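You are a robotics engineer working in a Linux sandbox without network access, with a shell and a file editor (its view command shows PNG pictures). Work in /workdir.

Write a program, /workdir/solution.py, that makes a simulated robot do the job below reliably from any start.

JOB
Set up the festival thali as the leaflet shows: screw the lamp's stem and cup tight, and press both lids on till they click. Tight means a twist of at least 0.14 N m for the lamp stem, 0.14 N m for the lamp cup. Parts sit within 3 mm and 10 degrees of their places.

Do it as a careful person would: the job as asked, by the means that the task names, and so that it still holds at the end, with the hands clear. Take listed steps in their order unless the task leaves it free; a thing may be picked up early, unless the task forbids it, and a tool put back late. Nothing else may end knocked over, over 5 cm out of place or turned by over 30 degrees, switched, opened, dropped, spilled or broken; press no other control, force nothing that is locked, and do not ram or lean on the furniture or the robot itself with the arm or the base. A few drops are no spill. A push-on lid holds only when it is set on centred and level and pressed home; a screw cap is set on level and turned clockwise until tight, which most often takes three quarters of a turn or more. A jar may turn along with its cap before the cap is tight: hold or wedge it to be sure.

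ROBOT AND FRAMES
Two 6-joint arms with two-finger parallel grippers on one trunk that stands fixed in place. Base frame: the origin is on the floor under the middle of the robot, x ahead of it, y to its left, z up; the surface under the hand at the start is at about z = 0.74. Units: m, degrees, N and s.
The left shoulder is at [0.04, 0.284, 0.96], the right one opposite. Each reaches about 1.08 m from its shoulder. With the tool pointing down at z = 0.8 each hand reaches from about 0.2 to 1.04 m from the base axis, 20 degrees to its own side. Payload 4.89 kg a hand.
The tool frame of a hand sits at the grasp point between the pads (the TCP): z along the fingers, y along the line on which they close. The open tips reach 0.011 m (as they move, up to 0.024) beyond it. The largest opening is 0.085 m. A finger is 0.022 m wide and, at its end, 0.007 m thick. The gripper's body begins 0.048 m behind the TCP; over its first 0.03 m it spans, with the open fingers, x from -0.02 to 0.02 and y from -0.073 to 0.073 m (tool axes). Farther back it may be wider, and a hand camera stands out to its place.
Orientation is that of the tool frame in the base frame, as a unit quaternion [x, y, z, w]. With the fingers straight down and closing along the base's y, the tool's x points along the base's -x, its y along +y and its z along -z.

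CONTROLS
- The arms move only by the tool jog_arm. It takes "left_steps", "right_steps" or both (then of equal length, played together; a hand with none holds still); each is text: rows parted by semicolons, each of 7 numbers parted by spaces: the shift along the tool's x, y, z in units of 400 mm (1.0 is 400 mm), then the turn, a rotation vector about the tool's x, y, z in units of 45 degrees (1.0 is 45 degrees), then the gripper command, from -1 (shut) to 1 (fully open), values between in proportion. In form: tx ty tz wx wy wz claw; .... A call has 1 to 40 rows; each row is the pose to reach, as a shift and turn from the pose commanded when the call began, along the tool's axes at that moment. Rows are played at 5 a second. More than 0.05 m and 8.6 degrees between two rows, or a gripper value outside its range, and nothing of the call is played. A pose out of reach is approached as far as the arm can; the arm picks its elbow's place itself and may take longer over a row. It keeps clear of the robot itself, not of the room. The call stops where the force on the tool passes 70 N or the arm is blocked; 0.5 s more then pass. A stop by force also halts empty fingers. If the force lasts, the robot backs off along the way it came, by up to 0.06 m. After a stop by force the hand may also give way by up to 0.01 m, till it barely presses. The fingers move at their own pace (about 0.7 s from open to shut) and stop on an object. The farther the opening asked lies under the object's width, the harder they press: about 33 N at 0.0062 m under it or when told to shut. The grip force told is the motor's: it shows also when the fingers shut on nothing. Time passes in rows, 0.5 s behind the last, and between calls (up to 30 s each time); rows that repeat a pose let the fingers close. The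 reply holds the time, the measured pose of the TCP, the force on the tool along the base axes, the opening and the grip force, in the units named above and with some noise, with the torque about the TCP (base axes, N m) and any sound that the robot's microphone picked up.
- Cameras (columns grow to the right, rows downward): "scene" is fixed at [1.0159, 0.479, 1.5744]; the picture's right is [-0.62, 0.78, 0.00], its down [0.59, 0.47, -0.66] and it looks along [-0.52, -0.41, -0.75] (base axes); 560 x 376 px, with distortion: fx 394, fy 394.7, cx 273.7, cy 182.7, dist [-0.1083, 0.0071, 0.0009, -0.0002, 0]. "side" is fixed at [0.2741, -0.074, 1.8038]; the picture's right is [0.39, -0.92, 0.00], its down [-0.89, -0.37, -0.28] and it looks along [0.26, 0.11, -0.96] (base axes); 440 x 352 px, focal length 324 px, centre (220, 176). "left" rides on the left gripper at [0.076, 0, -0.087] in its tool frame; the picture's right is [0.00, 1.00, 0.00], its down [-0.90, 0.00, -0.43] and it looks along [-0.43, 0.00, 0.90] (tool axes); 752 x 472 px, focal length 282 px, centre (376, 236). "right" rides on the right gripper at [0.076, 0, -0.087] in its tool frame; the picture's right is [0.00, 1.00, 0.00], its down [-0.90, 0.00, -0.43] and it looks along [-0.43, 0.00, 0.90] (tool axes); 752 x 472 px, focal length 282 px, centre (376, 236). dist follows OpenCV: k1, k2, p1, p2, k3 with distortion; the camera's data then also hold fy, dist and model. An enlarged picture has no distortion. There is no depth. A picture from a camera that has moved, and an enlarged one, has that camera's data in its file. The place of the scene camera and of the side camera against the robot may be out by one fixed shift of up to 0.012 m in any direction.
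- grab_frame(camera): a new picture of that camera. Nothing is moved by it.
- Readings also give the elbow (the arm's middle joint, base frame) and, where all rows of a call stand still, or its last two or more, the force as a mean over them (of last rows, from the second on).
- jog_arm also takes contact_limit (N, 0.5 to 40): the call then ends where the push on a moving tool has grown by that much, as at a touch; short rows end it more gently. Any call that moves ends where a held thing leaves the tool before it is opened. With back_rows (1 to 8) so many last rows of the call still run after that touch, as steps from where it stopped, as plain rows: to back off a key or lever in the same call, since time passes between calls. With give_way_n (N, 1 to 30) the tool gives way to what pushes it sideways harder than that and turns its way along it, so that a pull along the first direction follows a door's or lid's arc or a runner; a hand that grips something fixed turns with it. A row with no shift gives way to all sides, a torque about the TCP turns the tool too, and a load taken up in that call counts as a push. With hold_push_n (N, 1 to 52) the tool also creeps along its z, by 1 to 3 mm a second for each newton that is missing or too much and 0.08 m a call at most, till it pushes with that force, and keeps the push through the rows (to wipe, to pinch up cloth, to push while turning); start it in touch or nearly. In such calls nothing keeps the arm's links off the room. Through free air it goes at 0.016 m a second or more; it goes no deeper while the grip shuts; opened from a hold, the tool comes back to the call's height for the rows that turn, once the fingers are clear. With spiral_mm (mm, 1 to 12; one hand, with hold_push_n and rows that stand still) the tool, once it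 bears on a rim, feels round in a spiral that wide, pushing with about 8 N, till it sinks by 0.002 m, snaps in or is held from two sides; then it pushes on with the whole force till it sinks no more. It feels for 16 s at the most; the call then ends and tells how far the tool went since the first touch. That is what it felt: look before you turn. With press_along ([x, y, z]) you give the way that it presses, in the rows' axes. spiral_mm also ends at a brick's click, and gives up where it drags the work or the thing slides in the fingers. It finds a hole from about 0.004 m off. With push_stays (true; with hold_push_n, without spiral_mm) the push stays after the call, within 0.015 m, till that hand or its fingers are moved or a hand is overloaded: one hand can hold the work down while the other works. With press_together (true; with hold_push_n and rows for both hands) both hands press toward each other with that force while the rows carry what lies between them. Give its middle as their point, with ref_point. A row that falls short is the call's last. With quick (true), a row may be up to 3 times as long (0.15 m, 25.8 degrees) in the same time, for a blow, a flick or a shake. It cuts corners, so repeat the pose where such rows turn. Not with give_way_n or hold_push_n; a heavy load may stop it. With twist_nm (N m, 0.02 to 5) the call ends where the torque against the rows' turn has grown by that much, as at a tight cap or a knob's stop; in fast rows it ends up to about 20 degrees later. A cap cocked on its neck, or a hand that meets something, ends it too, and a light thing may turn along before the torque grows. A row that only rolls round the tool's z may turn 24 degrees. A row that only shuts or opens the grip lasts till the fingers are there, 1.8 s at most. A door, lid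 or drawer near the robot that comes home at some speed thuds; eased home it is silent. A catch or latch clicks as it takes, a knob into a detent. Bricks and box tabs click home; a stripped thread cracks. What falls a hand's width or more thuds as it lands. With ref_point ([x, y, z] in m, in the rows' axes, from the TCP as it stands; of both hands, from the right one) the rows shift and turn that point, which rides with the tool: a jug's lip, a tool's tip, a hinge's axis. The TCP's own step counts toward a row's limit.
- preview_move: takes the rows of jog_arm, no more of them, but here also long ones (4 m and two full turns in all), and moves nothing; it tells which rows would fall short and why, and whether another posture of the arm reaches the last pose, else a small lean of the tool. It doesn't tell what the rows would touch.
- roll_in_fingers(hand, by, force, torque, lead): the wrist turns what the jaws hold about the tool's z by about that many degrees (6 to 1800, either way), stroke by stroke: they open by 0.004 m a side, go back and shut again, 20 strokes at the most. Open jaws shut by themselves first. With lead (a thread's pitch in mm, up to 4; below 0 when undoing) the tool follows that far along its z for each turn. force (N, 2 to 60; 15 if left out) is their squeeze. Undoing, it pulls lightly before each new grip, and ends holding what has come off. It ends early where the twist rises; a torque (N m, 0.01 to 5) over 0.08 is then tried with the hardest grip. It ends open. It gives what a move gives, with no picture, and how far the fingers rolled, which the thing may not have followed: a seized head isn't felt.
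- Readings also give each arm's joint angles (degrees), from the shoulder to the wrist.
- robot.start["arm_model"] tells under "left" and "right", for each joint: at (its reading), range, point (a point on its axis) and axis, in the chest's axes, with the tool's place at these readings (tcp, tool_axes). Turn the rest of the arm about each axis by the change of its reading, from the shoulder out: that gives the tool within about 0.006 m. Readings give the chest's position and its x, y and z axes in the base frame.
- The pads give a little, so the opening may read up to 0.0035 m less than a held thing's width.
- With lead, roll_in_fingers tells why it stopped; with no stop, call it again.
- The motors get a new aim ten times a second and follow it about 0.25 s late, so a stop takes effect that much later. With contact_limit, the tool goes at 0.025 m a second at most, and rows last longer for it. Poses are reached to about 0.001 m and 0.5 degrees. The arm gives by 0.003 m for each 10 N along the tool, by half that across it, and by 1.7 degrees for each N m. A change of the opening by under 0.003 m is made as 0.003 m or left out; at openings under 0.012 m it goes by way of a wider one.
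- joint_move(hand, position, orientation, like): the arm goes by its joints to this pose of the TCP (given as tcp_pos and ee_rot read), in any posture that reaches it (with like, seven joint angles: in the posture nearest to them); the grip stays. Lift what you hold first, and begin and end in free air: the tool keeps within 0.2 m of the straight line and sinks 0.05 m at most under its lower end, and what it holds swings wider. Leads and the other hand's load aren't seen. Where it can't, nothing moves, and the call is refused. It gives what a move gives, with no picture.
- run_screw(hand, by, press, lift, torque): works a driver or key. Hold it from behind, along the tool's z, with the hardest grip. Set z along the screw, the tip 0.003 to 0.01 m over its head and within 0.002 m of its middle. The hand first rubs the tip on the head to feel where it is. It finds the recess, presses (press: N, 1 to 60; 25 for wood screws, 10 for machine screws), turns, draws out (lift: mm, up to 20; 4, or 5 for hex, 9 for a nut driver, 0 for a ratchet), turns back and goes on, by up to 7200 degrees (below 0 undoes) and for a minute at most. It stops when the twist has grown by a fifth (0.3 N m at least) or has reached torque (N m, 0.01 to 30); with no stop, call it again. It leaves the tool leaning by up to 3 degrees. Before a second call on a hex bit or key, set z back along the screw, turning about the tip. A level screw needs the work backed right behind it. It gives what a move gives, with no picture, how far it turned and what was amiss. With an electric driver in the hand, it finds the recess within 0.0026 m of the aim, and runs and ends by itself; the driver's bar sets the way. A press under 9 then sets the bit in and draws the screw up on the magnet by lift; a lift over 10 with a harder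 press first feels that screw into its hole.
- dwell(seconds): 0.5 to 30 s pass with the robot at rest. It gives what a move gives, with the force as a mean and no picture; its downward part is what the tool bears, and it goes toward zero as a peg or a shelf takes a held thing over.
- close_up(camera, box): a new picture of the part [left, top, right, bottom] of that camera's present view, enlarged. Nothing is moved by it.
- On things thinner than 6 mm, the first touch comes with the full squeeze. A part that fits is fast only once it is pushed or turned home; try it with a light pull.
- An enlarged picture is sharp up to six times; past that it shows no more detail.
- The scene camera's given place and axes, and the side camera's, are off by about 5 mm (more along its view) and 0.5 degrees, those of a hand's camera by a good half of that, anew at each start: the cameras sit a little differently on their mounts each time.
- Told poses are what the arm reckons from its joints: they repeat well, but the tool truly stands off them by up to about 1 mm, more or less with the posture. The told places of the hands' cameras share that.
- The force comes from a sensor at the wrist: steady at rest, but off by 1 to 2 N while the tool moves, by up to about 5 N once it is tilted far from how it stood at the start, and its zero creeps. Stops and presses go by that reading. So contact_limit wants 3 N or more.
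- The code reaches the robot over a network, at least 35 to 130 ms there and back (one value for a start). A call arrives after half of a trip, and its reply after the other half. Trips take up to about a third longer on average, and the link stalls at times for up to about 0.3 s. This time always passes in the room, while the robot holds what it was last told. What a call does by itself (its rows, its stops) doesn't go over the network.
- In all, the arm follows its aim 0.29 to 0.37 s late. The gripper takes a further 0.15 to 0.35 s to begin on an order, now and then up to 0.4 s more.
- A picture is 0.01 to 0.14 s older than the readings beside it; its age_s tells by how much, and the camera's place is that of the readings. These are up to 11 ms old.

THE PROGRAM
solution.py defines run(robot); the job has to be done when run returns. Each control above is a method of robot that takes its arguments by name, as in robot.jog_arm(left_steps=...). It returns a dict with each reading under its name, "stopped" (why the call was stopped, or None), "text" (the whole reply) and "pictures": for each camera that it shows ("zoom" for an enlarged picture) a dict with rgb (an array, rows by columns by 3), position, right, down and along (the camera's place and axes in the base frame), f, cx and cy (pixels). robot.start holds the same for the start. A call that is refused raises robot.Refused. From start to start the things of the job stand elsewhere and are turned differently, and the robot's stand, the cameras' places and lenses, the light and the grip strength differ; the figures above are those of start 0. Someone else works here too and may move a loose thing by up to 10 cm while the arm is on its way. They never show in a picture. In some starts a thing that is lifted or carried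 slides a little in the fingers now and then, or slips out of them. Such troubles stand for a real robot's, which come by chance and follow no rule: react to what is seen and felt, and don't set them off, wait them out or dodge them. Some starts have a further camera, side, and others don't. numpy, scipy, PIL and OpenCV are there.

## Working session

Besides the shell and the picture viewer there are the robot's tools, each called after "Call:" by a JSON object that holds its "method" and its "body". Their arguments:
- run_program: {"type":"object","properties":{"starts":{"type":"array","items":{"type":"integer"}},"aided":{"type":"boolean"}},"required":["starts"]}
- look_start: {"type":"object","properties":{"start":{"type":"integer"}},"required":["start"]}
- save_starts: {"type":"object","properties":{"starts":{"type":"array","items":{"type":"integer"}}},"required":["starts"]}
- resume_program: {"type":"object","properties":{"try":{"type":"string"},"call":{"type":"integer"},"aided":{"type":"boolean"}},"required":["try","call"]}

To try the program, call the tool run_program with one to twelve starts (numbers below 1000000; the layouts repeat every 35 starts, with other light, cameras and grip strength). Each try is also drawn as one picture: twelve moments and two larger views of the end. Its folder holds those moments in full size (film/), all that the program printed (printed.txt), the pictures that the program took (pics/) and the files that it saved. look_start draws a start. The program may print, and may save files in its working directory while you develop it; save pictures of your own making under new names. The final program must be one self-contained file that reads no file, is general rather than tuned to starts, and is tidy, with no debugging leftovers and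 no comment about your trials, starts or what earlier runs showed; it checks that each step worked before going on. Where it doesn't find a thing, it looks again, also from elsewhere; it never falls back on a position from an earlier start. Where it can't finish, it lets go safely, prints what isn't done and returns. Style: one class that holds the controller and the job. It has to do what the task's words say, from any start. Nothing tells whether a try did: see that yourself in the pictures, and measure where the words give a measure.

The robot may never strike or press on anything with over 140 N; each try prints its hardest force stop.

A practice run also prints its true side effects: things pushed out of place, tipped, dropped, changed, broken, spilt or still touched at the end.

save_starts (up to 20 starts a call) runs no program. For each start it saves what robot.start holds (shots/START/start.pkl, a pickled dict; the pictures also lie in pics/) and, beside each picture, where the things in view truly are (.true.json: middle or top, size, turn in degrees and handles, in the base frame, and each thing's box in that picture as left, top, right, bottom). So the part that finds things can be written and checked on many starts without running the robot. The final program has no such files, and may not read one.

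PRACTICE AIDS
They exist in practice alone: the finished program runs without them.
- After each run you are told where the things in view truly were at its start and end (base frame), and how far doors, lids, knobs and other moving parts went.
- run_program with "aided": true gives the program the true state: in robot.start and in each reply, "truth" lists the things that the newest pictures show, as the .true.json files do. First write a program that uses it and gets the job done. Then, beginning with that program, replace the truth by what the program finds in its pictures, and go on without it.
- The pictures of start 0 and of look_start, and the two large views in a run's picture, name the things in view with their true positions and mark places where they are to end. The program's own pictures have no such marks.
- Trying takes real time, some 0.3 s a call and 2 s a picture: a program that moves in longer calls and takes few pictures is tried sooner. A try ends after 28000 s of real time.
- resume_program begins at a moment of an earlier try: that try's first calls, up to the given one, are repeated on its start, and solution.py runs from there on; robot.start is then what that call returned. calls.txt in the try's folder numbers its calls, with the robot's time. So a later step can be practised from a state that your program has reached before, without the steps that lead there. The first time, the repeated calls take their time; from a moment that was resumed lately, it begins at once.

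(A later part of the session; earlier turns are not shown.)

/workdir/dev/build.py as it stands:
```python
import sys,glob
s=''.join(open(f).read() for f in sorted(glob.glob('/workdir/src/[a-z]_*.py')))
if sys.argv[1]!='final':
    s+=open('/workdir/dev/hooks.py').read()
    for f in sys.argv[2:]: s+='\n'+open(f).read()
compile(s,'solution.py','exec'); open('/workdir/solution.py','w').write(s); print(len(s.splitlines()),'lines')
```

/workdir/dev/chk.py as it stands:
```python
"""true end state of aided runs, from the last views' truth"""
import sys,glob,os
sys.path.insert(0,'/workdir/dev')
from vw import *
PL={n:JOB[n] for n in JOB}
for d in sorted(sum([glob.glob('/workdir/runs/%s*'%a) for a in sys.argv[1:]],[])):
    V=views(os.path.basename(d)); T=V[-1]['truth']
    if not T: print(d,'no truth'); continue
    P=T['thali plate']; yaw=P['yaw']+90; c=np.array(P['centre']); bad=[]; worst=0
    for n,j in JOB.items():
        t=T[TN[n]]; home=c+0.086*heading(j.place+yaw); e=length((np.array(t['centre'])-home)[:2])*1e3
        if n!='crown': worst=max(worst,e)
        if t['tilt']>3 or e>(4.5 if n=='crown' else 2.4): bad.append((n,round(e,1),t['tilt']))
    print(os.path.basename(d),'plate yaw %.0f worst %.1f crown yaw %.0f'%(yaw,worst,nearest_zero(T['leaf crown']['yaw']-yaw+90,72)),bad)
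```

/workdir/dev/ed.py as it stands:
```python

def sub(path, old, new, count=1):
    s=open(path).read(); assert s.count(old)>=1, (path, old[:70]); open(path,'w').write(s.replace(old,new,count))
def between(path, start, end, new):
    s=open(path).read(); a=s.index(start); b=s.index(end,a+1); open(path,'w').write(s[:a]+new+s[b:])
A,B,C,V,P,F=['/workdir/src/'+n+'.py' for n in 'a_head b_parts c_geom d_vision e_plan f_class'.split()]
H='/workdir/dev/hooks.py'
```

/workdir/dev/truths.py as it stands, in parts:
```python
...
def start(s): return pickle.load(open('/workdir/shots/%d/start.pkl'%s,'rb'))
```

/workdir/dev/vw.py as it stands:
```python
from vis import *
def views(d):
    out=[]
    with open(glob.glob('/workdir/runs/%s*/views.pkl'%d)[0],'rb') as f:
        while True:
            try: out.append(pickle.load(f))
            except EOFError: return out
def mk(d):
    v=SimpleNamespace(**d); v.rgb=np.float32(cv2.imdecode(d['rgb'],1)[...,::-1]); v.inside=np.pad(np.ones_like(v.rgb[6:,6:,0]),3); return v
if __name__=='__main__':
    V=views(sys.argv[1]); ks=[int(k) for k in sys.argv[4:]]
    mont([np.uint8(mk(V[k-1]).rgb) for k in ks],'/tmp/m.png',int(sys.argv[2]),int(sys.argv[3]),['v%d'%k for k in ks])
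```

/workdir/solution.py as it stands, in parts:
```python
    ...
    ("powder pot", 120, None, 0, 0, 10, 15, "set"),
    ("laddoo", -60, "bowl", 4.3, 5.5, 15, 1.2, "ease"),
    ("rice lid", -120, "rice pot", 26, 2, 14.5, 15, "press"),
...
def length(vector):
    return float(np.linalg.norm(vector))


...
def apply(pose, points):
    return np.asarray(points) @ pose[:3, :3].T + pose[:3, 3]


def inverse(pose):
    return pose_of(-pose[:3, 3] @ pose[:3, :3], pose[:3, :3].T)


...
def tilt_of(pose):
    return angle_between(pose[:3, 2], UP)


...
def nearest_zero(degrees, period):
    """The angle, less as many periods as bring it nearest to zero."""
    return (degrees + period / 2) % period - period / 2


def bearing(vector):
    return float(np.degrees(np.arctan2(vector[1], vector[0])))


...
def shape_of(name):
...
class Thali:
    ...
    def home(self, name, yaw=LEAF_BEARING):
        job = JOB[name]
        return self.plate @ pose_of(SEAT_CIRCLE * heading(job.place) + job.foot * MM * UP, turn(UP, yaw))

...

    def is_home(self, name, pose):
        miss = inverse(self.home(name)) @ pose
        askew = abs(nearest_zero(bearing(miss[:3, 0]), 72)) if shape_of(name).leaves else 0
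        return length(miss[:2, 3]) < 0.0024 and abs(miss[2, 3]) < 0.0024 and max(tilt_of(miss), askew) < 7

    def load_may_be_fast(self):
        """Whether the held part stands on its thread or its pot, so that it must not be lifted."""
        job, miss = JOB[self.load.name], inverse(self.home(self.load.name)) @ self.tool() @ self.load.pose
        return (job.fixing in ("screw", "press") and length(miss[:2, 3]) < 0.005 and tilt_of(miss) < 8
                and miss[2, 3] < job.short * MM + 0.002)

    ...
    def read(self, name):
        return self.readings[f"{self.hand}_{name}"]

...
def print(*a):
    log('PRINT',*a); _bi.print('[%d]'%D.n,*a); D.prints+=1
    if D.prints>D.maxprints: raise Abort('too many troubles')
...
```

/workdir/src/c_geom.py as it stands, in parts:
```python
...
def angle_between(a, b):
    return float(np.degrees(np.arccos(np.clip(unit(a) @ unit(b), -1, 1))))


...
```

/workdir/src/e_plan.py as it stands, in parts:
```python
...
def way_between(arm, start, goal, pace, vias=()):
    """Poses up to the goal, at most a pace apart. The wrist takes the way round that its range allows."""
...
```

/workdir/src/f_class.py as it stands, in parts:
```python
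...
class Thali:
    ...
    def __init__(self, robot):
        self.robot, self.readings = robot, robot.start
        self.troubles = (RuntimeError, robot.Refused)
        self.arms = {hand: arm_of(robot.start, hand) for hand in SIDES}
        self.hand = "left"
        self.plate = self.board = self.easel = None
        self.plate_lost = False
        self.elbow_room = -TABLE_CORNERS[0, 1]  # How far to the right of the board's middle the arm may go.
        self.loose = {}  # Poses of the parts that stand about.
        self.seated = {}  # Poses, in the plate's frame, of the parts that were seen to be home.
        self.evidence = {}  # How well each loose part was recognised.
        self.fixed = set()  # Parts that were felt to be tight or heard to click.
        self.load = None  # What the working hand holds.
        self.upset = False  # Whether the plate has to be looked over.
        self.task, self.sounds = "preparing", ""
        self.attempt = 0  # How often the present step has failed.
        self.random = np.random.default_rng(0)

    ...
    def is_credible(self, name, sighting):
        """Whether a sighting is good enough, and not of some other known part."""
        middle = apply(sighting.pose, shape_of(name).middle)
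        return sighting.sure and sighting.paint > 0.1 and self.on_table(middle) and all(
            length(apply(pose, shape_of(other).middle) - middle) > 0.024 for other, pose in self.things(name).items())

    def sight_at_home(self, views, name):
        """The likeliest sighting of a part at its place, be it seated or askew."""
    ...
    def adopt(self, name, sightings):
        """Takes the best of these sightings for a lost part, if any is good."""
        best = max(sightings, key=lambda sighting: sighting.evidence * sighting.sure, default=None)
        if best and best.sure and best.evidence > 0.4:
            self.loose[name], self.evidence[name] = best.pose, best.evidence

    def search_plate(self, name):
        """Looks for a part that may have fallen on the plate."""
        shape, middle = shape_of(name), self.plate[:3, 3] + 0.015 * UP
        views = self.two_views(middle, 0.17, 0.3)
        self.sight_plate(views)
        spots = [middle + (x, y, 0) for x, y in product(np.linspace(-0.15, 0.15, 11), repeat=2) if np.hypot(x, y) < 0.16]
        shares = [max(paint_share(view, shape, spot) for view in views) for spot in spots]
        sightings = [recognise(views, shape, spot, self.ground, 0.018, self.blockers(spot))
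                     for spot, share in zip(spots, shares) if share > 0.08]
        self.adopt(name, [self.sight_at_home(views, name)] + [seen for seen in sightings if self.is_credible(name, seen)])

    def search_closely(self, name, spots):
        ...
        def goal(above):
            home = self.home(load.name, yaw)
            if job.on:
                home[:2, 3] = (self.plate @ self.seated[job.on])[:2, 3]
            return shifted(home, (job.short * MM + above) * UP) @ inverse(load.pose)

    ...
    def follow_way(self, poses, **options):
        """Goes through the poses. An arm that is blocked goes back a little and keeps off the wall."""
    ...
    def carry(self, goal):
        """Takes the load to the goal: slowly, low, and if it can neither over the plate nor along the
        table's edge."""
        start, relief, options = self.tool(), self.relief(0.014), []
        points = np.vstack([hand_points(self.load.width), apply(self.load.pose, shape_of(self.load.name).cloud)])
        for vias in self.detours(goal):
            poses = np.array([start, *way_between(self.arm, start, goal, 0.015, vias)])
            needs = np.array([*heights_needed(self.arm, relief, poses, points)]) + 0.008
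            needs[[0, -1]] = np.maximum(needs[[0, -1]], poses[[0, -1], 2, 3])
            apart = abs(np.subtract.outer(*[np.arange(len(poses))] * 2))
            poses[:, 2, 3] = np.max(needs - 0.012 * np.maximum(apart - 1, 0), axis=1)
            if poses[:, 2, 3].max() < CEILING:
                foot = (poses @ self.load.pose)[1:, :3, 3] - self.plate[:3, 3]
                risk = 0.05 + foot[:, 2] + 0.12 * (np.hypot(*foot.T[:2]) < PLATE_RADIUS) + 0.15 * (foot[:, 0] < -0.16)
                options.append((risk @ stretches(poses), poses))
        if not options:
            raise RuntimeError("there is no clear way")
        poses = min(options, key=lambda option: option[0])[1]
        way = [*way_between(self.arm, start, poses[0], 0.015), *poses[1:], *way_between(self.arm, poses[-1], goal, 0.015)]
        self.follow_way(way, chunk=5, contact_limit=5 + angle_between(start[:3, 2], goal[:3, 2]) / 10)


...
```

View /tmp/m.png

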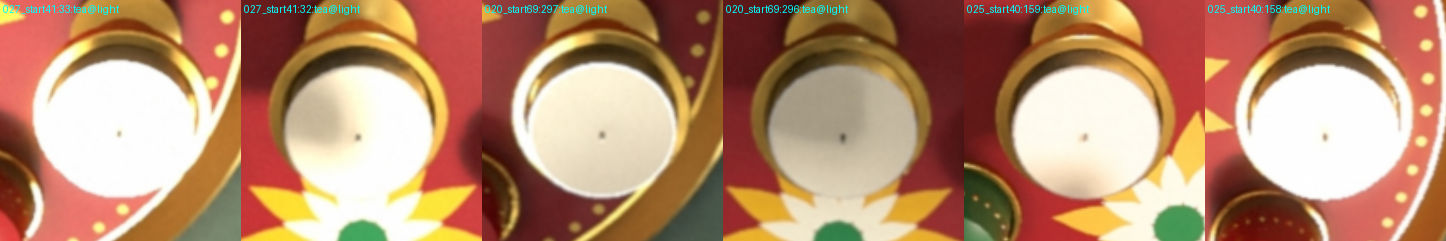

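```bash
cd /workdir/dev && sed -i 's/^FRILLS = .*/FRILLS = {"laddoo": 13.5}/' ../src/b_parts.py && cat > /tmp/e9.py <<'EOF'
import sys; sys.path.insert(0,'/workdir/dev')
from ed import *
between(F,'    def is_home(self, name, pose):','    def load_may_be_fast','''    def is_home(self, name, pose):
        """Whether a part that is seen like this is home. The tilt of a flat part shows only roughly."""
        shape, miss = shape_of(name), inverse(self.home(name)) @ pose
        offset = apply(miss, shape.middle) - shape.middle
        askew = abs(nearest_zero(bearing(miss[:3, 0]), 72)) if shape.leaves else 0
        return (length(offset[:2]) < 0.0024 and -0.0035 < offset[2] < 0.0024 and askew < 7
                and tilt_of(miss) < (9 if shape.height < 0.016 else 5))

''')
sub(A,'"bowl", 4.3, 5.5, 15','"bowl", 4.8, 5, 15')
EOF
python3 /tmp/e9.py; cd ..; python3 dev/build.py final; awk 'length>120{print FILENAME": "FNR": "length}' solution.py; python3 -m pyflakes solution.py 2>&1 | head; python3 - <<'EOF'
import re,ast
s=open('/workdir/solution.py').read(); t=ast.parse(s)
names=[n.name for n in ast.walk(t) if isinstance(n,ast.FunctionDef)]+[x.id for n in t.body if isinstance(n,ast.Assign) for tt in n.targets for x in ast.walk(tt) if isinstance(x,ast.Name)]
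print([n for n in names if len(re.findall(r'\b%s\b'%n,s))<2])
for f in ast.walk(t):
    if isinstance(f,ast.FunctionDef):
        st={x.id for x in ast.walk(f) if isinstance(x,ast.Name) and isinstance(x.ctx,ast.Store)}|{a.arg for a in f.args.args}
        ld={x.id for x in ast.walk(f) if isinstance(x,ast.Name) and isinstance(x.ctx,ast.Load)}
        if st-ld-{'_'}: print(f.name,st-ld-{'_'})
attrs=set(re.findall(r'(\w+)=',s))
EOF
```

```text
1926 lines
solution.py: 1488: 121
solution.py: 1492: 122
solution.py: 1915: 122
python3.13: No module named pyflakes
['__init__']
```

```bash
cd /workdir/dev && cat > /tmp/e10.py <<'EOF'
import sys; sys.path.insert(0,'/workdir/dev')
from ed import *
sub(F,'''        spots = [middle + (x, y, 0) for x, y in product(np.linspace(-0.15, 0.15, 11), repeat=2) if np.hypot(x, y) < 0.16]
''','''        grid = product(np.linspace(-0.15, 0.15, 11), repeat=2)
        spots = [middle + (x, y, 0) for x, y in grid if np.hypot(x, y) < 0.16]
''')
sub(F,'''        self.adopt(name, [self.sight_at_home(views, name)] + [seen for seen in sightings if self.is_credible(name, seen)])
''','''        credible = [seen for seen in sightings if self.is_credible(name, seen)]
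        self.adopt(name, [self.sight_at_home(views, name), *credible])
''')
sub(F,'''        way = [*way_between(self.arm, start, poses[0], 0.015), *poses[1:], *way_between(self.arm, poses[-1], goal, 0.015)]
        self.follow_way(way, chunk=5, contact_limit=5 + angle_between(start[:3, 2], goal[:3, 2]) / 10)
''','''        rise, descent = way_between(self.arm, start, poses[0], 0.015), way_between(self.arm, poses[-1], goal, 0.015)
        limit = 5 + angle_between(start[:3, 2], goal[:3, 2]) / 10
        self.follow_way([*rise, *poses[1:], *descent], chunk=5, contact_limit=limit)
''')
sub(F,'self.troubles = (RuntimeError, robot.Refused)','self.troubles = (RuntimeError, ValueError, cv2.error, robot.Refused)')
EOF
python3 /tmp/e10.py; cd ..; python3 dev/build.py dev; awk 'length>120{print FILENAME": "FNR": "length}' src/*.py
```

```text
2013 lines
```

Call:
{"method": "run_program", "body": {"starts": [35,53,55,57,58,59,60,61,64,65,68,91], "aided": true}}

```text
start 35: the program ran to its end; ended at 1359 s after 678 calls; force stops 0; side effects: none; picture: runs/028_start35/film.png
truly, at the start (base frame, m): tea light middle [0.742, -0.258, 0.755], turned -157.0 degrees; powder pot middle [0.633, -0.287, 0.765], turned 175.0 degrees; rice pot middle [0.755, 0.301, 0.76], turned -98.0 degrees; copper urn middle [0.535, -0.165, 0.778], turned 98.0 degrees; leaf crown middle [0.475, 0.308, 0.771], turned 98.0 degrees; model coconut middle [0.628, -0.165, 0.775], turned -180.0 degrees; hand bell middle [0.634, -0.403, 0.782], turned 101.0 degrees; sweet bowl middle [0.431, 0.207, 0.76], turned -94.0 degrees; laddoo sweet middle [0.43, -0.374, 0.767], turned -54.0 degrees; lamp stem middle [0.571, 0.452, 0.755], turned 69.0 degrees; lamp cup middle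 [0.67, 0.217, 0.758], turned -85.0 degrees; powder pot lid middle [0.635, 0.289, 0.762], turned -102.0 degrees; rice pot lid middle [0.733, -0.187, 0.762], turned 54.0 degrees; thali plate middle [0.585, 0.02, 0.757], turned -90.0 degrees; green project board middle [0.575, 0.02, 0.744], turned -90.0 degrees; thali leaflet middle [0.896, 0.033, 0.873], turned -88.0 degrees
truly, at the end (base frame, m): tea light middle [0.498, 0.02, 0.826], turned -115.0 degrees; powder pot middle [0.541, 0.095, 0.77], turned -145.0 degrees; rice pot middle [0.542, -0.055, 0.77], turned -129.0 degrees; copper urn middle [0.671, 0.02, 0.783], turned 128.0 degrees; leaf crown middle [0.672, 0.022, 0.826], turned 54.0 degrees; model coconut middle [0.671, 0.02, 0.841], turned -143.0 degrees; hand bell middle [0.628, 0.095, 0.792], turned 40.0 degrees; sweet bowl middle [0.628, -0.055, 0.765], turned -118.0 degrees; laddoo sweet middle [0.628, -0.055, 0.777], turned -35.0 degrees; lamp stem middle [0.498, 0.02, 0.784], turned 108.0 degrees; lamp cup middle [0.498, 0.02, 0.816], turned -110.0 degrees; powder pot lid middle [0.541, 0.095, 0.793], turned -127.0 degrees; rice pot lid middle [0.542, -0.055, 0.793], turned 76.0 degrees
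[678] The thali is set up.

start 53: the program ran to its end; ended at 1355 s after 651 calls; force stops 0; side effects: none; picture: runs/028_start53/film.png
truly, at the start (base frame, m): tea light middle [0.445, -0.236, 0.748], turned -64.0 degrees; powder pot middle [0.474, -0.371, 0.765], turned 120.0 degrees; rice pot middle [0.646, 0.275, 0.765], turned -40.0 degrees; copper urn middle [0.527, -0.165, 0.778], turned -87.0 degrees; leaf crown middle [0.781, 0.282, 0.771], turned 157.0 degrees; model coconut middle [0.725, -0.241, 0.775], turned -10.0 degrees; hand bell middle [0.774, -0.321, 0.787], turned 157.0 degrees; sweet bowl middle [0.453, 0.345, 0.757], turned -173.0 degrees; laddoo sweet middle [0.701, -0.427, 0.758], turned 140.0 degrees; lamp stem middle [0.691, 0.516, 0.755], turned 162.0 degrees; lamp cup middle [0.546, 0.259, 0.758], turned -121.0 degrees; powder pot lid middle [0.464, 0.43, 0.758], turned -149.0 degrees; rice pot lid middle [0.659, -0.335, 0.762], turned -94.0 degrees; thali plate middle [0.635, 0.02, 0.757], turned -90.0 degrees; green project board middle [0.625, 0.02, 0.744], turned -90.0 degrees; thali leaflet middle [0.92, -0.024, 0.873], turned -85.0 degrees
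truly, at the end (base frame, m): tea light middle [0.549, 0.021, 0.826], turned -30.0 degrees; powder pot middle [0.593, 0.095, 0.77], turned 155.0 degrees; rice pot middle [0.591, -0.054, 0.77], turned -65.0 degrees; copper urn middle [0.721, 0.02, 0.783], turned -82.0 degrees; leaf crown middle [0.719, 0.022, 0.826], turned 125.0 degrees; model coconut middle [0.721, 0.019, 0.841], turned 24.0 degrees; hand bell middle [0.679, 0.095, 0.792], turned -165.0 degrees; sweet bowl middle [0.678, -0.054, 0.765], turned 171.0 degrees; laddoo sweet middle [0.678, -0.054, 0.777], turned 160.0 degrees; lamp stem middle [0.549, 0.021, 0.784], turned 13.0 degrees; lamp cup middle [0.549, 0.021, 0.816], turned -143.0 degrees; powder pot lid middle [0.593, 0.095, 0.793], turned -107.0 degrees; rice pot lid middle [0.591, -0.054, 0.793], turned -70.0 degrees
[651] The thali is set up.

start 55: the program ran to its end; ended at 1378 s after 674 calls; force stops 0; side effects: none; picture: runs/028_start55/film.png
truly, at the start (base frame, m): tea light middle [0.395, 0.115, 0.748], turned -84.0 degrees; powder pot middle [0.592, -0.151, 0.765], turned 165.0 degrees; rice pot middle [0.665, 0.363, 0.765], turned 170.0 degrees; copper urn middle [0.627, -0.078, 0.778], turned -180.0 degrees; leaf crown middle [0.431, 0.398, 0.771], turned 122.0 degrees; model coconut middle [0.678, -0.327, 0.766], turned 21.0 degrees; hand bell middle [0.518, -0.175, 0.787], turned 36.0 degrees; sweet bowl middle [0.561, 0.402, 0.76], turned -89.0 degrees; laddoo sweet middle [0.501, -0.378, 0.758], turned 94.0 degrees; lamp stem middle [0.556, 0.636, 0.755], turned 64.0 degrees; lamp cup middle [0.678, 0.488, 0.758], turned -52.0 degrees; powder pot lid middle [0.778, 0.327, 0.753],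 turned -101.0 degrees; rice pot lid middle [0.419, -0.143, 0.762], turned -139.0 degrees; thali plate middle [0.585, 0.12, 0.757], turned -90.0 degrees; green project board middle [0.575, 0.12, 0.744], turned -90.0 degrees
truly, at the end (base frame, m): tea light middle [0.498, 0.12, 0.826], turned -48.0 degrees; powder pot middle [0.541, 0.195, 0.77], turned -175.0 degrees; rice pot middle [0.54, 0.045, 0.77], turned 146.0 degrees; copper urn middle [0.67, 0.12, 0.783], turned -125.0 degrees; leaf crown middle [0.669, 0.121, 0.826], turned 126.0 degrees; model coconut middle [0.671, 0.119, 0.841], turned 57.0 degrees; hand bell middle [0.628, 0.194, 0.792], turned 73.0 degrees; sweet bowl middle [0.626, 0.045, 0.765], turned -111.0 degrees; laddoo sweet middle [0.625, 0.045, 0.777], turned 125.0 degrees; lamp stem middle [0.498, 0.12, 0.784], turned 29.0 degrees; lamp cup middle [0.498, 0.12, 0.816], turned -80.0 degrees; powder pot lid middle [0.541, 0.195, 0.793], turned -104.0 degrees; rice pot lid middle [0.54, 0.045, 0.793], turned -111.0 degrees
[674] The thali is set up.

start 57: the program ran to its end; ended at 1322 s after 672 calls; force stops 0; side effects: none; picture: runs/028_start57/film.png
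truly, at the start (base frame, m): tea light middle [0.402, -0.02, 0.753], turned -42.0 degrees; powder pot middle [0.439, -0.482, 0.756], turned 127.0 degrees; rice pot middle [0.654, 0.154, 0.765], turned 87.0 degrees; copper urn middle [0.658, -0.426, 0.778], turned 171.0 degrees; leaf crown middle [0.764, 0.174, 0.762], turned -4.0 degrees; model coconut middle [0.657, -0.312, 0.775], turned -159.0 degrees; hand bell middle [0.427, -0.26, 0.787], turned -177.0 degrees; sweet bowl middle [0.554, 0.228, 0.76], turned -10.0 degrees; laddoo sweet middle [0.554, -0.215, 0.767], turned 176.0 degrees; lamp stem middle [0.487, 0.423, 0.755], turned 84.0 degrees; lamp cup middle [0.591, 0.382, 0.754], turned -30.0 degrees; powder pot lid middle [0.441, 0.295, 0.762], turned 45.0 degrees; rice pot lid middle [0.518, -0.443, 0.759], turned 169.0 degrees; thali plate middle [0.585, -0.03, 0.757], turned -90.0 degrees; green project board middle [0.575, -0.03, 0.744], turned -90.0 degrees; thali leaflet middle [0.917, -0.044, 0.873], turned -93.0 degrees
truly, at the end (base frame, m): tea light middle [0.497, -0.031, 0.826], turned -77.0 degrees; powder pot middle [0.541, 0.045, 0.77], turned 165.0 degrees; rice pot middle [0.54, -0.105, 0.77], turned 48.0 degrees; copper urn middle [0.669, -0.031, 0.783], turned -179.0 degrees; leaf crown middle [0.671, -0.032, 0.826], turned -18.0 degrees; model coconut middle [0.668, -0.031, 0.841], turned -123.0 degrees; hand bell middle [0.627, 0.044, 0.792], turned -142.0 degrees; sweet bowl middle [0.626, -0.105, 0.765], turned -41.0 degrees; laddoo sweet middle [0.625, -0.104, 0.777], turned -173.0 degrees; lamp stem middle [0.497, -0.03, 0.784], turned 137.0 degrees; lamp cup middle [0.497, -0.03, 0.816], turned 30.0 degrees; powder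 pot lid middle [0.541, 0.045, 0.793], turned 22.0 degrees; rice pot lid middle [0.54, -0.105, 0.793], turned -83.0 degrees
[672] The thali is set up.

start 58: the program ran to its end; ended at 1331 s after 657 calls; force stops 0; side effects: none; picture: runs/028_start58/film.png
truly, at the start (base frame, m): tea light middle [0.523, -0.449, 0.748], turned 95.0 degrees; powder pot middle [0.802, -0.372, 0.765], turned -60.0 degrees; rice pot middle [0.501, 0.106, 0.761], turned 75.0 degrees; copper urn middle [0.634, -0.514, 0.769], turned -70.0 degrees; leaf crown middle [0.74, 0.176, 0.771], turned 129.0 degrees; model coconut middle [0.809, -0.253, 0.775], turned 91.0 degrees; hand bell middle [0.744, -0.302, 0.787], turned 174.0 degrees; sweet bowl middle [0.796, 0.34, 0.76], turned -25.0 degrees; laddoo sweet middle [0.693, -0.228, 0.767], turned -90.0 degrees; lamp stem middle [0.608, 0.206, 0.764], turned 146.0 degrees; lamp cup middle [0.547, 0.408, 0.75], turned 85.0 degrees; powder pot lid middle [0.499, 0.291, 0.758], turned -55.0 degrees; rice pot lid middle [0.493, -0.163, 0.757], turned 21.0 degrees; thali plate middle [0.685, -0.03, 0.757], turned -90.0 degrees; green project board middle [0.675, -0.03, 0.744], turned -90.0 degrees; thali leaflet middle [0.979, -0.013, 0.873], turned -88.0 degrees
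truly, at the end (base frame, m): tea light middle [0.599, -0.029, 0.826], turned 49.0 degrees; powder pot middle [0.642, 0.045, 0.77], turned -25.0 degrees; rice pot middle [0.643, -0.104, 0.77], turned 39.0 degrees; copper urn middle [0.772, -0.029, 0.783], turned -68.0 degrees; leaf crown middle [0.77, -0.027, 0.826], turned 126.0 degrees; model coconut middle [0.772, -0.03, 0.841], turned 127.0 degrees; hand bell middle [0.729, 0.045, 0.792], turned -167.0 degrees; sweet bowl middle [0.728, -0.104, 0.765], turned -52.0 degrees; laddoo sweet middle [0.729, -0.104, 0.777], turned -77.0 degrees; lamp stem middle [0.599, -0.029, 0.784], turned -177.0 degrees; lamp cup middle [0.599, -0.029, 0.816], turned 53.0 degrees; powder pot lid middle [0.642, 0.045, 0.793], turned -89.0 degrees; rice pot lid middle [0.643, -0.104, 0.793], turned 42.0 degrees
[657] The thali is set up.

start 59: the program ran to its end; ended at 1359 s after 697 calls; force stops 0; side effects: none; picture: runs/028_start59/film.png
truly, at the start (base frame, m): tea light middle [0.438, -0.121, 0.757], turned 19.0 degrees; powder pot middle [0.399, -0.257, 0.761], turned 59.0 degrees; rice pot middle [0.462, 0.331, 0.765], turned 175.0 degrees; copper urn middle [0.7, -0.236, 0.778], turned 167.0 degrees; leaf crown middle [0.691, 0.337, 0.771], turned -104.0 degrees; model coconut middle [0.549, -0.055, 0.775], turned 94.0 degrees; hand bell middle [0.609, -0.123, 0.787], turned 81.0 degrees; sweet bowl middle [0.403, 0.574, 0.751], turned 113.0 degrees; laddoo sweet middle [0.514, -0.172, 0.767], turned 100.0 degrees; lamp stem middle [0.484, 0.543, 0.755], turned -164.0 degrees; lamp cup middle [0.636, 0.511, 0.758], turned -114.0 degrees; powder pot lid middle [0.538, 0.355, 0.762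], turned 139.0 degrees; rice pot lid middle [0.706, -0.109, 0.762], turned -151.0 degrees; thali plate middle [0.585, 0.12, 0.757], turned -90.0 degrees; thali leaflet middle [0.911, 0.169, 0.873], turned -83.0 degrees; green project board middle [0.575, 0.12, 0.744], turned -90.0 degrees
truly, at the end (base frame, m): tea light middle [0.499, 0.118, 0.826], turned 60.0 degrees; powder pot middle [0.542, 0.193, 0.77], turned 99.0 degrees; rice pot middle [0.542, 0.044, 0.77], turned 154.0 degrees; copper urn middle [0.671, 0.118, 0.783], turned -134.0 degrees; leaf crown middle [0.67, 0.116, 0.826], turned -91.0 degrees; model coconut middle [0.67, 0.119, 0.841], turned 133.0 degrees; hand bell middle [0.628, 0.193, 0.792], turned 126.0 degrees; sweet bowl middle [0.628, 0.044, 0.765], turned 122.0 degrees; laddoo sweet middle [0.626, 0.043, 0.777], turned 135.0 degrees; lamp stem middle [0.499, 0.118, 0.784], turned 34.0 degrees; lamp cup middle [0.499, 0.118, 0.816], turned -142.0 degrees; powder pot lid middle [0.542, 0.193, 0.793], turned 122.0 degrees; rice pot lid middle [0.542, 0.044, 0.793], turned -122.0 degrees
[275] bowl: it slipped out of the fingers
[697] The thali is set up.

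start 60: the program ran to its end; ended at 1341 s after 666 calls; force stops 0; side effects: none; picture: runs/028_start60/film.png
truly, at the start (base frame, m): tea light middle [0.5, -0.386, 0.753], turned -129.0 degrees; powder pot middle [0.733, -0.295, 0.765], turned -126.0 degrees; rice pot middle [0.519, 0.378, 0.765], turned -12.0 degrees; copper urn middle [0.579, -0.441, 0.769], turned 101.0 degrees; leaf crown middle [0.683, 0.265, 0.771], turned 82.0 degrees; model coconut middle [0.663, -0.348, 0.775], turned -8.0 degrees; hand bell middle [0.496, -0.194, 0.782], turned 74.0 degrees; sweet bowl middle [0.753, 0.393, 0.76], turned 54.0 degrees; laddoo sweet middle [0.598, -0.346, 0.767], turned 26.0 degrees; lamp stem middle [0.501, 0.461, 0.755], turned 121.0 degrees; lamp cup middle [0.596, 0.278, 0.758], turned -67.0 degrees; powder pot lid middle [0.712, 0.493, 0.753], turned 77.0 degrees; rice pot lid middle [0.821, -0.335, 0.762], turned -44.0 degrees; thali plate middle [0.685, 0.02, 0.757], turned -90.0 degrees; green project board middle [0.675, 0.02, 0.744], turned -90.0 degrees; thali leaflet middle [1.018, 0.019, 0.873], turned -78.0 degrees
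truly, at the end (base frame, m): tea light middle [0.597, 0.02, 0.826], turned -114.0 degrees; powder pot middle [0.641, 0.095, 0.77], turned -100.0 degrees; rice pot middle [0.64, -0.054, 0.77], turned -37.0 degrees; copper urn middle [0.771, 0.02, 0.783], turned 103.0 degrees; leaf crown middle [0.772, 0.022, 0.826], turned 54.0 degrees; model coconut middle [0.77, 0.02, 0.841], turned 27.0 degrees; hand bell middle [0.727, 0.095, 0.792], turned 108.0 degrees; sweet bowl middle [0.727, -0.055, 0.765], turned 33.0 degrees; laddoo sweet middle [0.726, -0.055, 0.777], turned 41.0 degrees; lamp stem middle [0.598, 0.02, 0.784], turned 153.0 degrees; lamp cup middle [0.598, 0.02, 0.816], turned -91.0 degrees; powder pot lid middle [0.641, 0.095, 0.793], turned 59.0 degrees; rice pot lid middle [0.64, -0.054, 0.793], turned -17.0 degrees
[666] The thali is set up.

start 61: the program ran to its end; ended at 1403 s after 718 calls; force stops 0; side effects: none; picture: runs/028_start61/film.png
truly, at the start (base frame, m): tea light middle [0.5, -0.082, 0.753], turned -130.0 degrees; powder pot middle [0.508, -0.244, 0.763], turned -27.0 degrees; rice pot middle [0.734, 0.265, 0.765], turned -15.0 degrees; copper urn middle [0.589, -0.316, 0.778], turned 17.0 degrees; leaf crown middle [0.584, 0.556, 0.762], turned 177.0 degrees; model coconut middle [0.667, -0.119, 0.775], turned 10.0 degrees; hand bell middle [0.699, -0.349, 0.782], turned 30.0 degrees; sweet bowl middle [0.761, 0.463, 0.76], turned 177.0 degrees; laddoo sweet middle [0.766, -0.297, 0.767], turned 98.0 degrees; lamp stem middle [0.669, 0.482, 0.759], turned 147.0 degrees; lamp cup middle [0.63, 0.265, 0.758], turned -139.0 degrees; powder pot lid middle [0.845, 0.405, 0.759], turned -52.0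 degrees; rice pot lid middle [0.621, -0.178, 0.762], turned -98.0 degrees; thali plate middle [0.685, 0.07, 0.757], turned -90.0 degrees; green project board middle [0.675, 0.07, 0.744], turned -90.0 degrees
truly, at the end (base frame, m): tea light middle [0.596, 0.071, 0.826], turned -105.0 degrees; powder pot middle [0.639, 0.146, 0.77], turned 18.0 degrees; rice pot middle [0.638, -0.003, 0.77], turned -45.0 degrees; copper urn middle [0.768, 0.069, 0.783], turned 25.0 degrees; leaf crown middle [0.767, 0.072, 0.826], turned 125.0 degrees; model coconut middle [0.768, 0.07, 0.841], turned 46.0 degrees; hand bell middle [0.726, 0.145, 0.792], turned -27.0 degrees; sweet bowl middle [0.725, -0.004, 0.765], turned 154.0 degrees; laddoo sweet middle [0.726, -0.005, 0.777], turned 123.0 degrees; lamp stem middle [0.596, 0.072, 0.784], turned 174.0 degrees; lamp cup middle [0.596, 0.072, 0.816], turned -160.0 degrees; powder pot lid middle [0.639, 0.146, 0.793], turned -67.0 degrees; rice pot lid middle [0.638, -0.003, 0.793], turned -70.0 degrees
[718] The thali is set up.

start 64: the program ran to its end; ended at 1367 s after 704 calls; force stops 0; side effects: none; picture: runs/028_start64/film.png
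truly, at the start (base frame, m): tea light middle [0.408, -0.133, 0.755], turned 145.0 degrees; powder pot middle [0.399, -0.273, 0.761], turned -6.0 degrees; rice pot middle [0.405, 0.329, 0.762], turned 165.0 degrees; copper urn middle [0.762, -0.233, 0.769], turned 21.0 degrees; leaf crown middle [0.585, 0.516, 0.771], turned 31.0 degrees; model coconut middle [0.638, -0.202, 0.775], turned 60.0 degrees; hand bell middle [0.473, -0.358, 0.778], turned 34.0 degrees; sweet bowl middle [0.443, 0.41, 0.76], turned -20.0 degrees; laddoo sweet middle [0.567, -0.104, 0.767], turned 132.0 degrees; lamp stem middle [0.69, 0.479, 0.764], turned 60.0 degrees; lamp cup middle [0.527, 0.365, 0.758], turned -62.0 degrees; powder pot lid middle [0.688, 0.324, 0.762], turned 174.0 degrees; rice pot lid middle [0.53, -0.232, 0.762], turned -172.0 degrees; thali plate middle [0.585, 0.12, 0.757], turned -90.0 degrees; green project board middle [0.575, 0.12, 0.744], turned -90.0 degrees; thali leaflet middle [0.916, 0.135, 0.873], turned -104.0 degrees
truly, at the end (base frame, m): tea light middle [0.499, 0.12, 0.826], turned 178.0 degrees; powder pot middle [0.542, 0.194, 0.77], turned 37.0 degrees; rice pot middle [0.541, 0.045, 0.77], turned 142.0 degrees; copper urn middle [0.67, 0.118, 0.783], turned 76.0 degrees; leaf crown middle [0.673, 0.117, 0.826], turned -19.0 degrees; model coconut middle [0.67, 0.118, 0.841], turned 97.0 degrees; hand bell middle [0.629, 0.194, 0.792], turned 69.0 degrees; sweet bowl middle [0.627, 0.044, 0.765], turned -35.0 degrees; laddoo sweet middle [0.628, 0.044, 0.777], turned 166.0 degrees; lamp stem middle [0.499, 0.12, 0.784], turned 70.0 degrees; lamp cup middle [0.499, 0.12, 0.816], turned -80.0 degrees; powder pot lid middle [0.542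, 0.194, 0.793], turned 164.0 degrees; rice pot lid middle [0.541, 0.045, 0.793], turned -138.0 degrees
[704] The thali is set up.

start 65: the program ran to its end; ended at 1313 s after 680 calls; force stops 0; side effects: none; picture: runs/028_start65/film.png
truly, at the start (base frame, m): tea light middle [0.585, -0.139, 0.757], turned -20.0 degrees; powder pot middle [0.803, -0.242, 0.761], turned 158.0 degrees; rice pot middle [0.736, 0.296, 0.765], turned 132.0 degrees; copper urn middle [0.757, -0.142, 0.778], turned 139.0 degrees; leaf crown middle [0.741, 0.39, 0.771], turned 92.0 degrees; model coconut middle [0.656, -0.268, 0.775], turned 121.0 degrees; hand bell middle [0.474, -0.38, 0.778], turned -91.0 degrees; sweet bowl middle [0.627, 0.516, 0.751], turned -6.0 degrees; laddoo sweet middle [0.527, -0.223, 0.767], turned 127.0 degrees; lamp stem middle [0.618, 0.29, 0.764], turned 152.0 degrees; lamp cup middle [0.45, 0.265, 0.753], turned 34.0 degrees; powder pot lid middle [0.522, 0.455, 0.762], turned -58.0 degrees; rice pot lid middle [0.455, -0.185, 0.759], turned 5.0 degrees; thali plate middle [0.635, 0.07, 0.757], turned -90.0 degrees; green project board middle [0.625, 0.07, 0.744], turned -90.0 degrees
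truly, at the end (base frame, m): tea light middle [0.549, 0.071, 0.826], turned 21.0 degrees; powder pot middle [0.592, 0.146, 0.77], turned -170.0 degrees; rice pot middle [0.59, -0.004, 0.77], turned 95.0 degrees; copper urn middle [0.721, 0.07, 0.783], turned 147.0 degrees; leaf crown middle [0.722, 0.072, 0.826], turned 53.0 degrees; model coconut middle [0.72, 0.07, 0.841], turned 152.0 degrees; hand bell middle [0.678, 0.145, 0.792], turned -57.0 degrees; sweet bowl middle [0.677, -0.004, 0.765], turned -30.0 degrees; laddoo sweet middle [0.678, -0.005, 0.777], turned 157.0 degrees; lamp stem middle [0.548, 0.071, 0.784], turned 97.0 degrees; lamp cup middle [0.548, 0.071, 0.816], turned 38.0 degrees; powder pot lid middle [0.592, 0.146, 0.793], turned -68.0 degrees; rice pot lid middle [0.59, -0.004, 0.793], turned 43.0 degrees
[680] The thali is set up.

start 68: the program ran to its end; ended at 1516 s after 798 calls; force stops 0; side effects: none; picture: runs/028_start68/film.png
truly, at the start (base frame, m): tea light middle [0.657, -0.083, 0.757], turned 126.0 degrees; powder pot middle [0.517, -0.328, 0.756], turned -9.0 degrees; rice pot middle [0.798, 0.327, 0.761], turned -1.0 degrees; copper urn middle [0.75, -0.092, 0.778], turned -109.0 degrees; leaf crown middle [0.679, 0.32, 0.771], turned 29.0 degrees; model coconut middle [0.757, -0.264, 0.775], turned -4.0 degrees; hand bell middle [0.476, -0.195, 0.787], turned 91.0 degrees; sweet bowl middle [0.453, 0.349, 0.757], turned 100.0 degrees; laddoo sweet middle [0.686, -0.198, 0.767], turned 130.0 degrees; lamp stem middle [0.568, 0.406, 0.764], turned 72.0 degrees; lamp cup middle [0.63, 0.506, 0.758], turned 7.0 degrees; powder pot lid middle [0.629, 0.61, 0.753], turned 60.0 degrees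; rice pot lid middle [0.554, -0.239, 0.762], turned -180.0 degrees; thali plate middle [0.635, 0.12, 0.757], turned -90.0 degrees; green project board middle [0.625, 0.12, 0.744], turned -90.0 degrees
truly, at the end (base frame, m): tea light middle [0.548, 0.121, 0.826], turned 154.0 degrees; powder pot middle [0.592, 0.196, 0.77], turned 27.0 degrees; rice pot middle [0.591, 0.047, 0.77], turned -34.0 degrees; copper urn middle [0.72, 0.12, 0.783], turned -56.0 degrees; leaf crown middle [0.723, 0.119, 0.826], turned -18.0 degrees; model coconut middle [0.719, 0.12, 0.841], turned 37.0 degrees; hand bell middle [0.678, 0.195, 0.792], turned 126.0 degrees; sweet bowl middle [0.676, 0.046, 0.765], turned 94.0 degrees; laddoo sweet middle [0.678, 0.046, 0.777], turned 158.0 degrees; lamp stem middle [0.548, 0.121, 0.784], turned 143.0 degrees; lamp cup middle [0.548, 0.121, 0.816], turned -25.0 degrees; powder pot lid middle [0.592, 0.196, 0.793], turned 129.0 degrees; rice pot lid middle [0.591, 0.047, 0.793], turned -133.0 degrees
[437] rice lid: it slipped out of the fingers
[520] powder lid: it slipped out of the fingers
[729] coconut: it slipped out of the fingers
[752] coconut: it slipped out of the fingers
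[798] The thali is set up.

start 91: the program ran to its end; ended at 1430 s after 713 calls; force stops 0; side effects: none; picture: runs/028_start91/film.png
truly, at the start (base frame, m): tea light middle [0.52, -0.074, 0.757], turned 26.0 degrees; powder pot middle [0.673, -0.23, 0.765], turned -67.0 degrees; rice pot middle [0.793, 0.31, 0.765], turned -45.0 degrees; copper urn middle [0.747, -0.264, 0.778], turned 164.0 degrees; leaf crown middle [0.701, 0.375, 0.771], turned 150.0 degrees; model coconut middle [0.825, -0.134, 0.775], turned -99.0 degrees; hand bell middle [0.748, -0.12, 0.787], turned -133.0 degrees; sweet bowl middle [0.75, 0.492, 0.76], turned 58.0 degrees; laddoo sweet middle [0.584, -0.349, 0.758], turned -6.0 degrees; lamp stem middle [0.587, 0.394, 0.764], turned -113.0 degrees; lamp cup middle [0.718, 0.601, 0.75], turned 68.0 degrees; powder pot lid middle [0.825, 0.469, 0.762], turned -96.0 degrees; rice pot lid middle [0.651, -0.144, 0.762], turned -160.0 degrees; thali plate middle [0.685, 0.12, 0.757], turned -90.0 degrees; green project board middle [0.675, 0.12, 0.744], turned -90.0 degrees
truly, at the end (base frame, m): tea light middle [0.598, 0.121, 0.826], turned 66.0 degrees; powder pot middle [0.642, 0.196, 0.77], turned -23.0 degrees; rice pot middle [0.64, 0.047, 0.77], turned -66.0 degrees; copper urn middle [0.771, 0.12, 0.783], turned -140.0 degrees; leaf crown middle [0.769, 0.122, 0.826], turned 126.0 degrees; model coconut middle [0.77, 0.12, 0.841], turned -102.0 degrees; hand bell middle [0.728, 0.195, 0.792], turned -145.0 degrees; sweet bowl middle [0.726, 0.046, 0.765], turned 50.0 degrees; laddoo sweet middle [0.727, 0.046, 0.777], turned 19.0 degrees; lamp stem middle [0.598, 0.121, 0.784], turned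 25.0 degrees; lamp cup middle [0.598, 0.121, 0.816], turned 52.0 degrees; powder pot lid middle [0.642, 0.196, 0.793], turned -100.0 degrees; rice pot lid middle [0.64, 0.047, 0.793], turned -127.0 degrees
[494] bell: it has moved
[713] The thali is set up.
```

```bash
cd /workdir && cd dev && python3 chk.py 028
```

```text
028_start35 plate yaw 0 worst 1.1 crown yaw 0 []
028_start53 plate yaw 0 worst 2.0 crown yaw -1 []
028_start55 plate yaw 0 worst 2.1 crown yaw 0 []
028_start57 plate yaw 0 worst 1.8 crown yaw 0 []
028_start58 plate yaw 0 worst 1.4 crown yaw 0 []
028_start59 plate yaw 0 worst 2.1 crown yaw -1 []
028_start60 plate yaw 0 worst 1.1 crown yaw 0 []
028_start61 plate yaw -1 worst 2.4 crown yaw 0 [('laddoo', 2.4, 0)]
028_start64 plate yaw 0 worst 1.4 crown yaw -1 []
028_start65 plate yaw 0 worst 1.8 crown yaw -1 []
028_start68 plate yaw 0 worst 1.4 crown yaw 0 []
028_start91 plate yaw 0 worst 1.4 crown yaw 0 []
```

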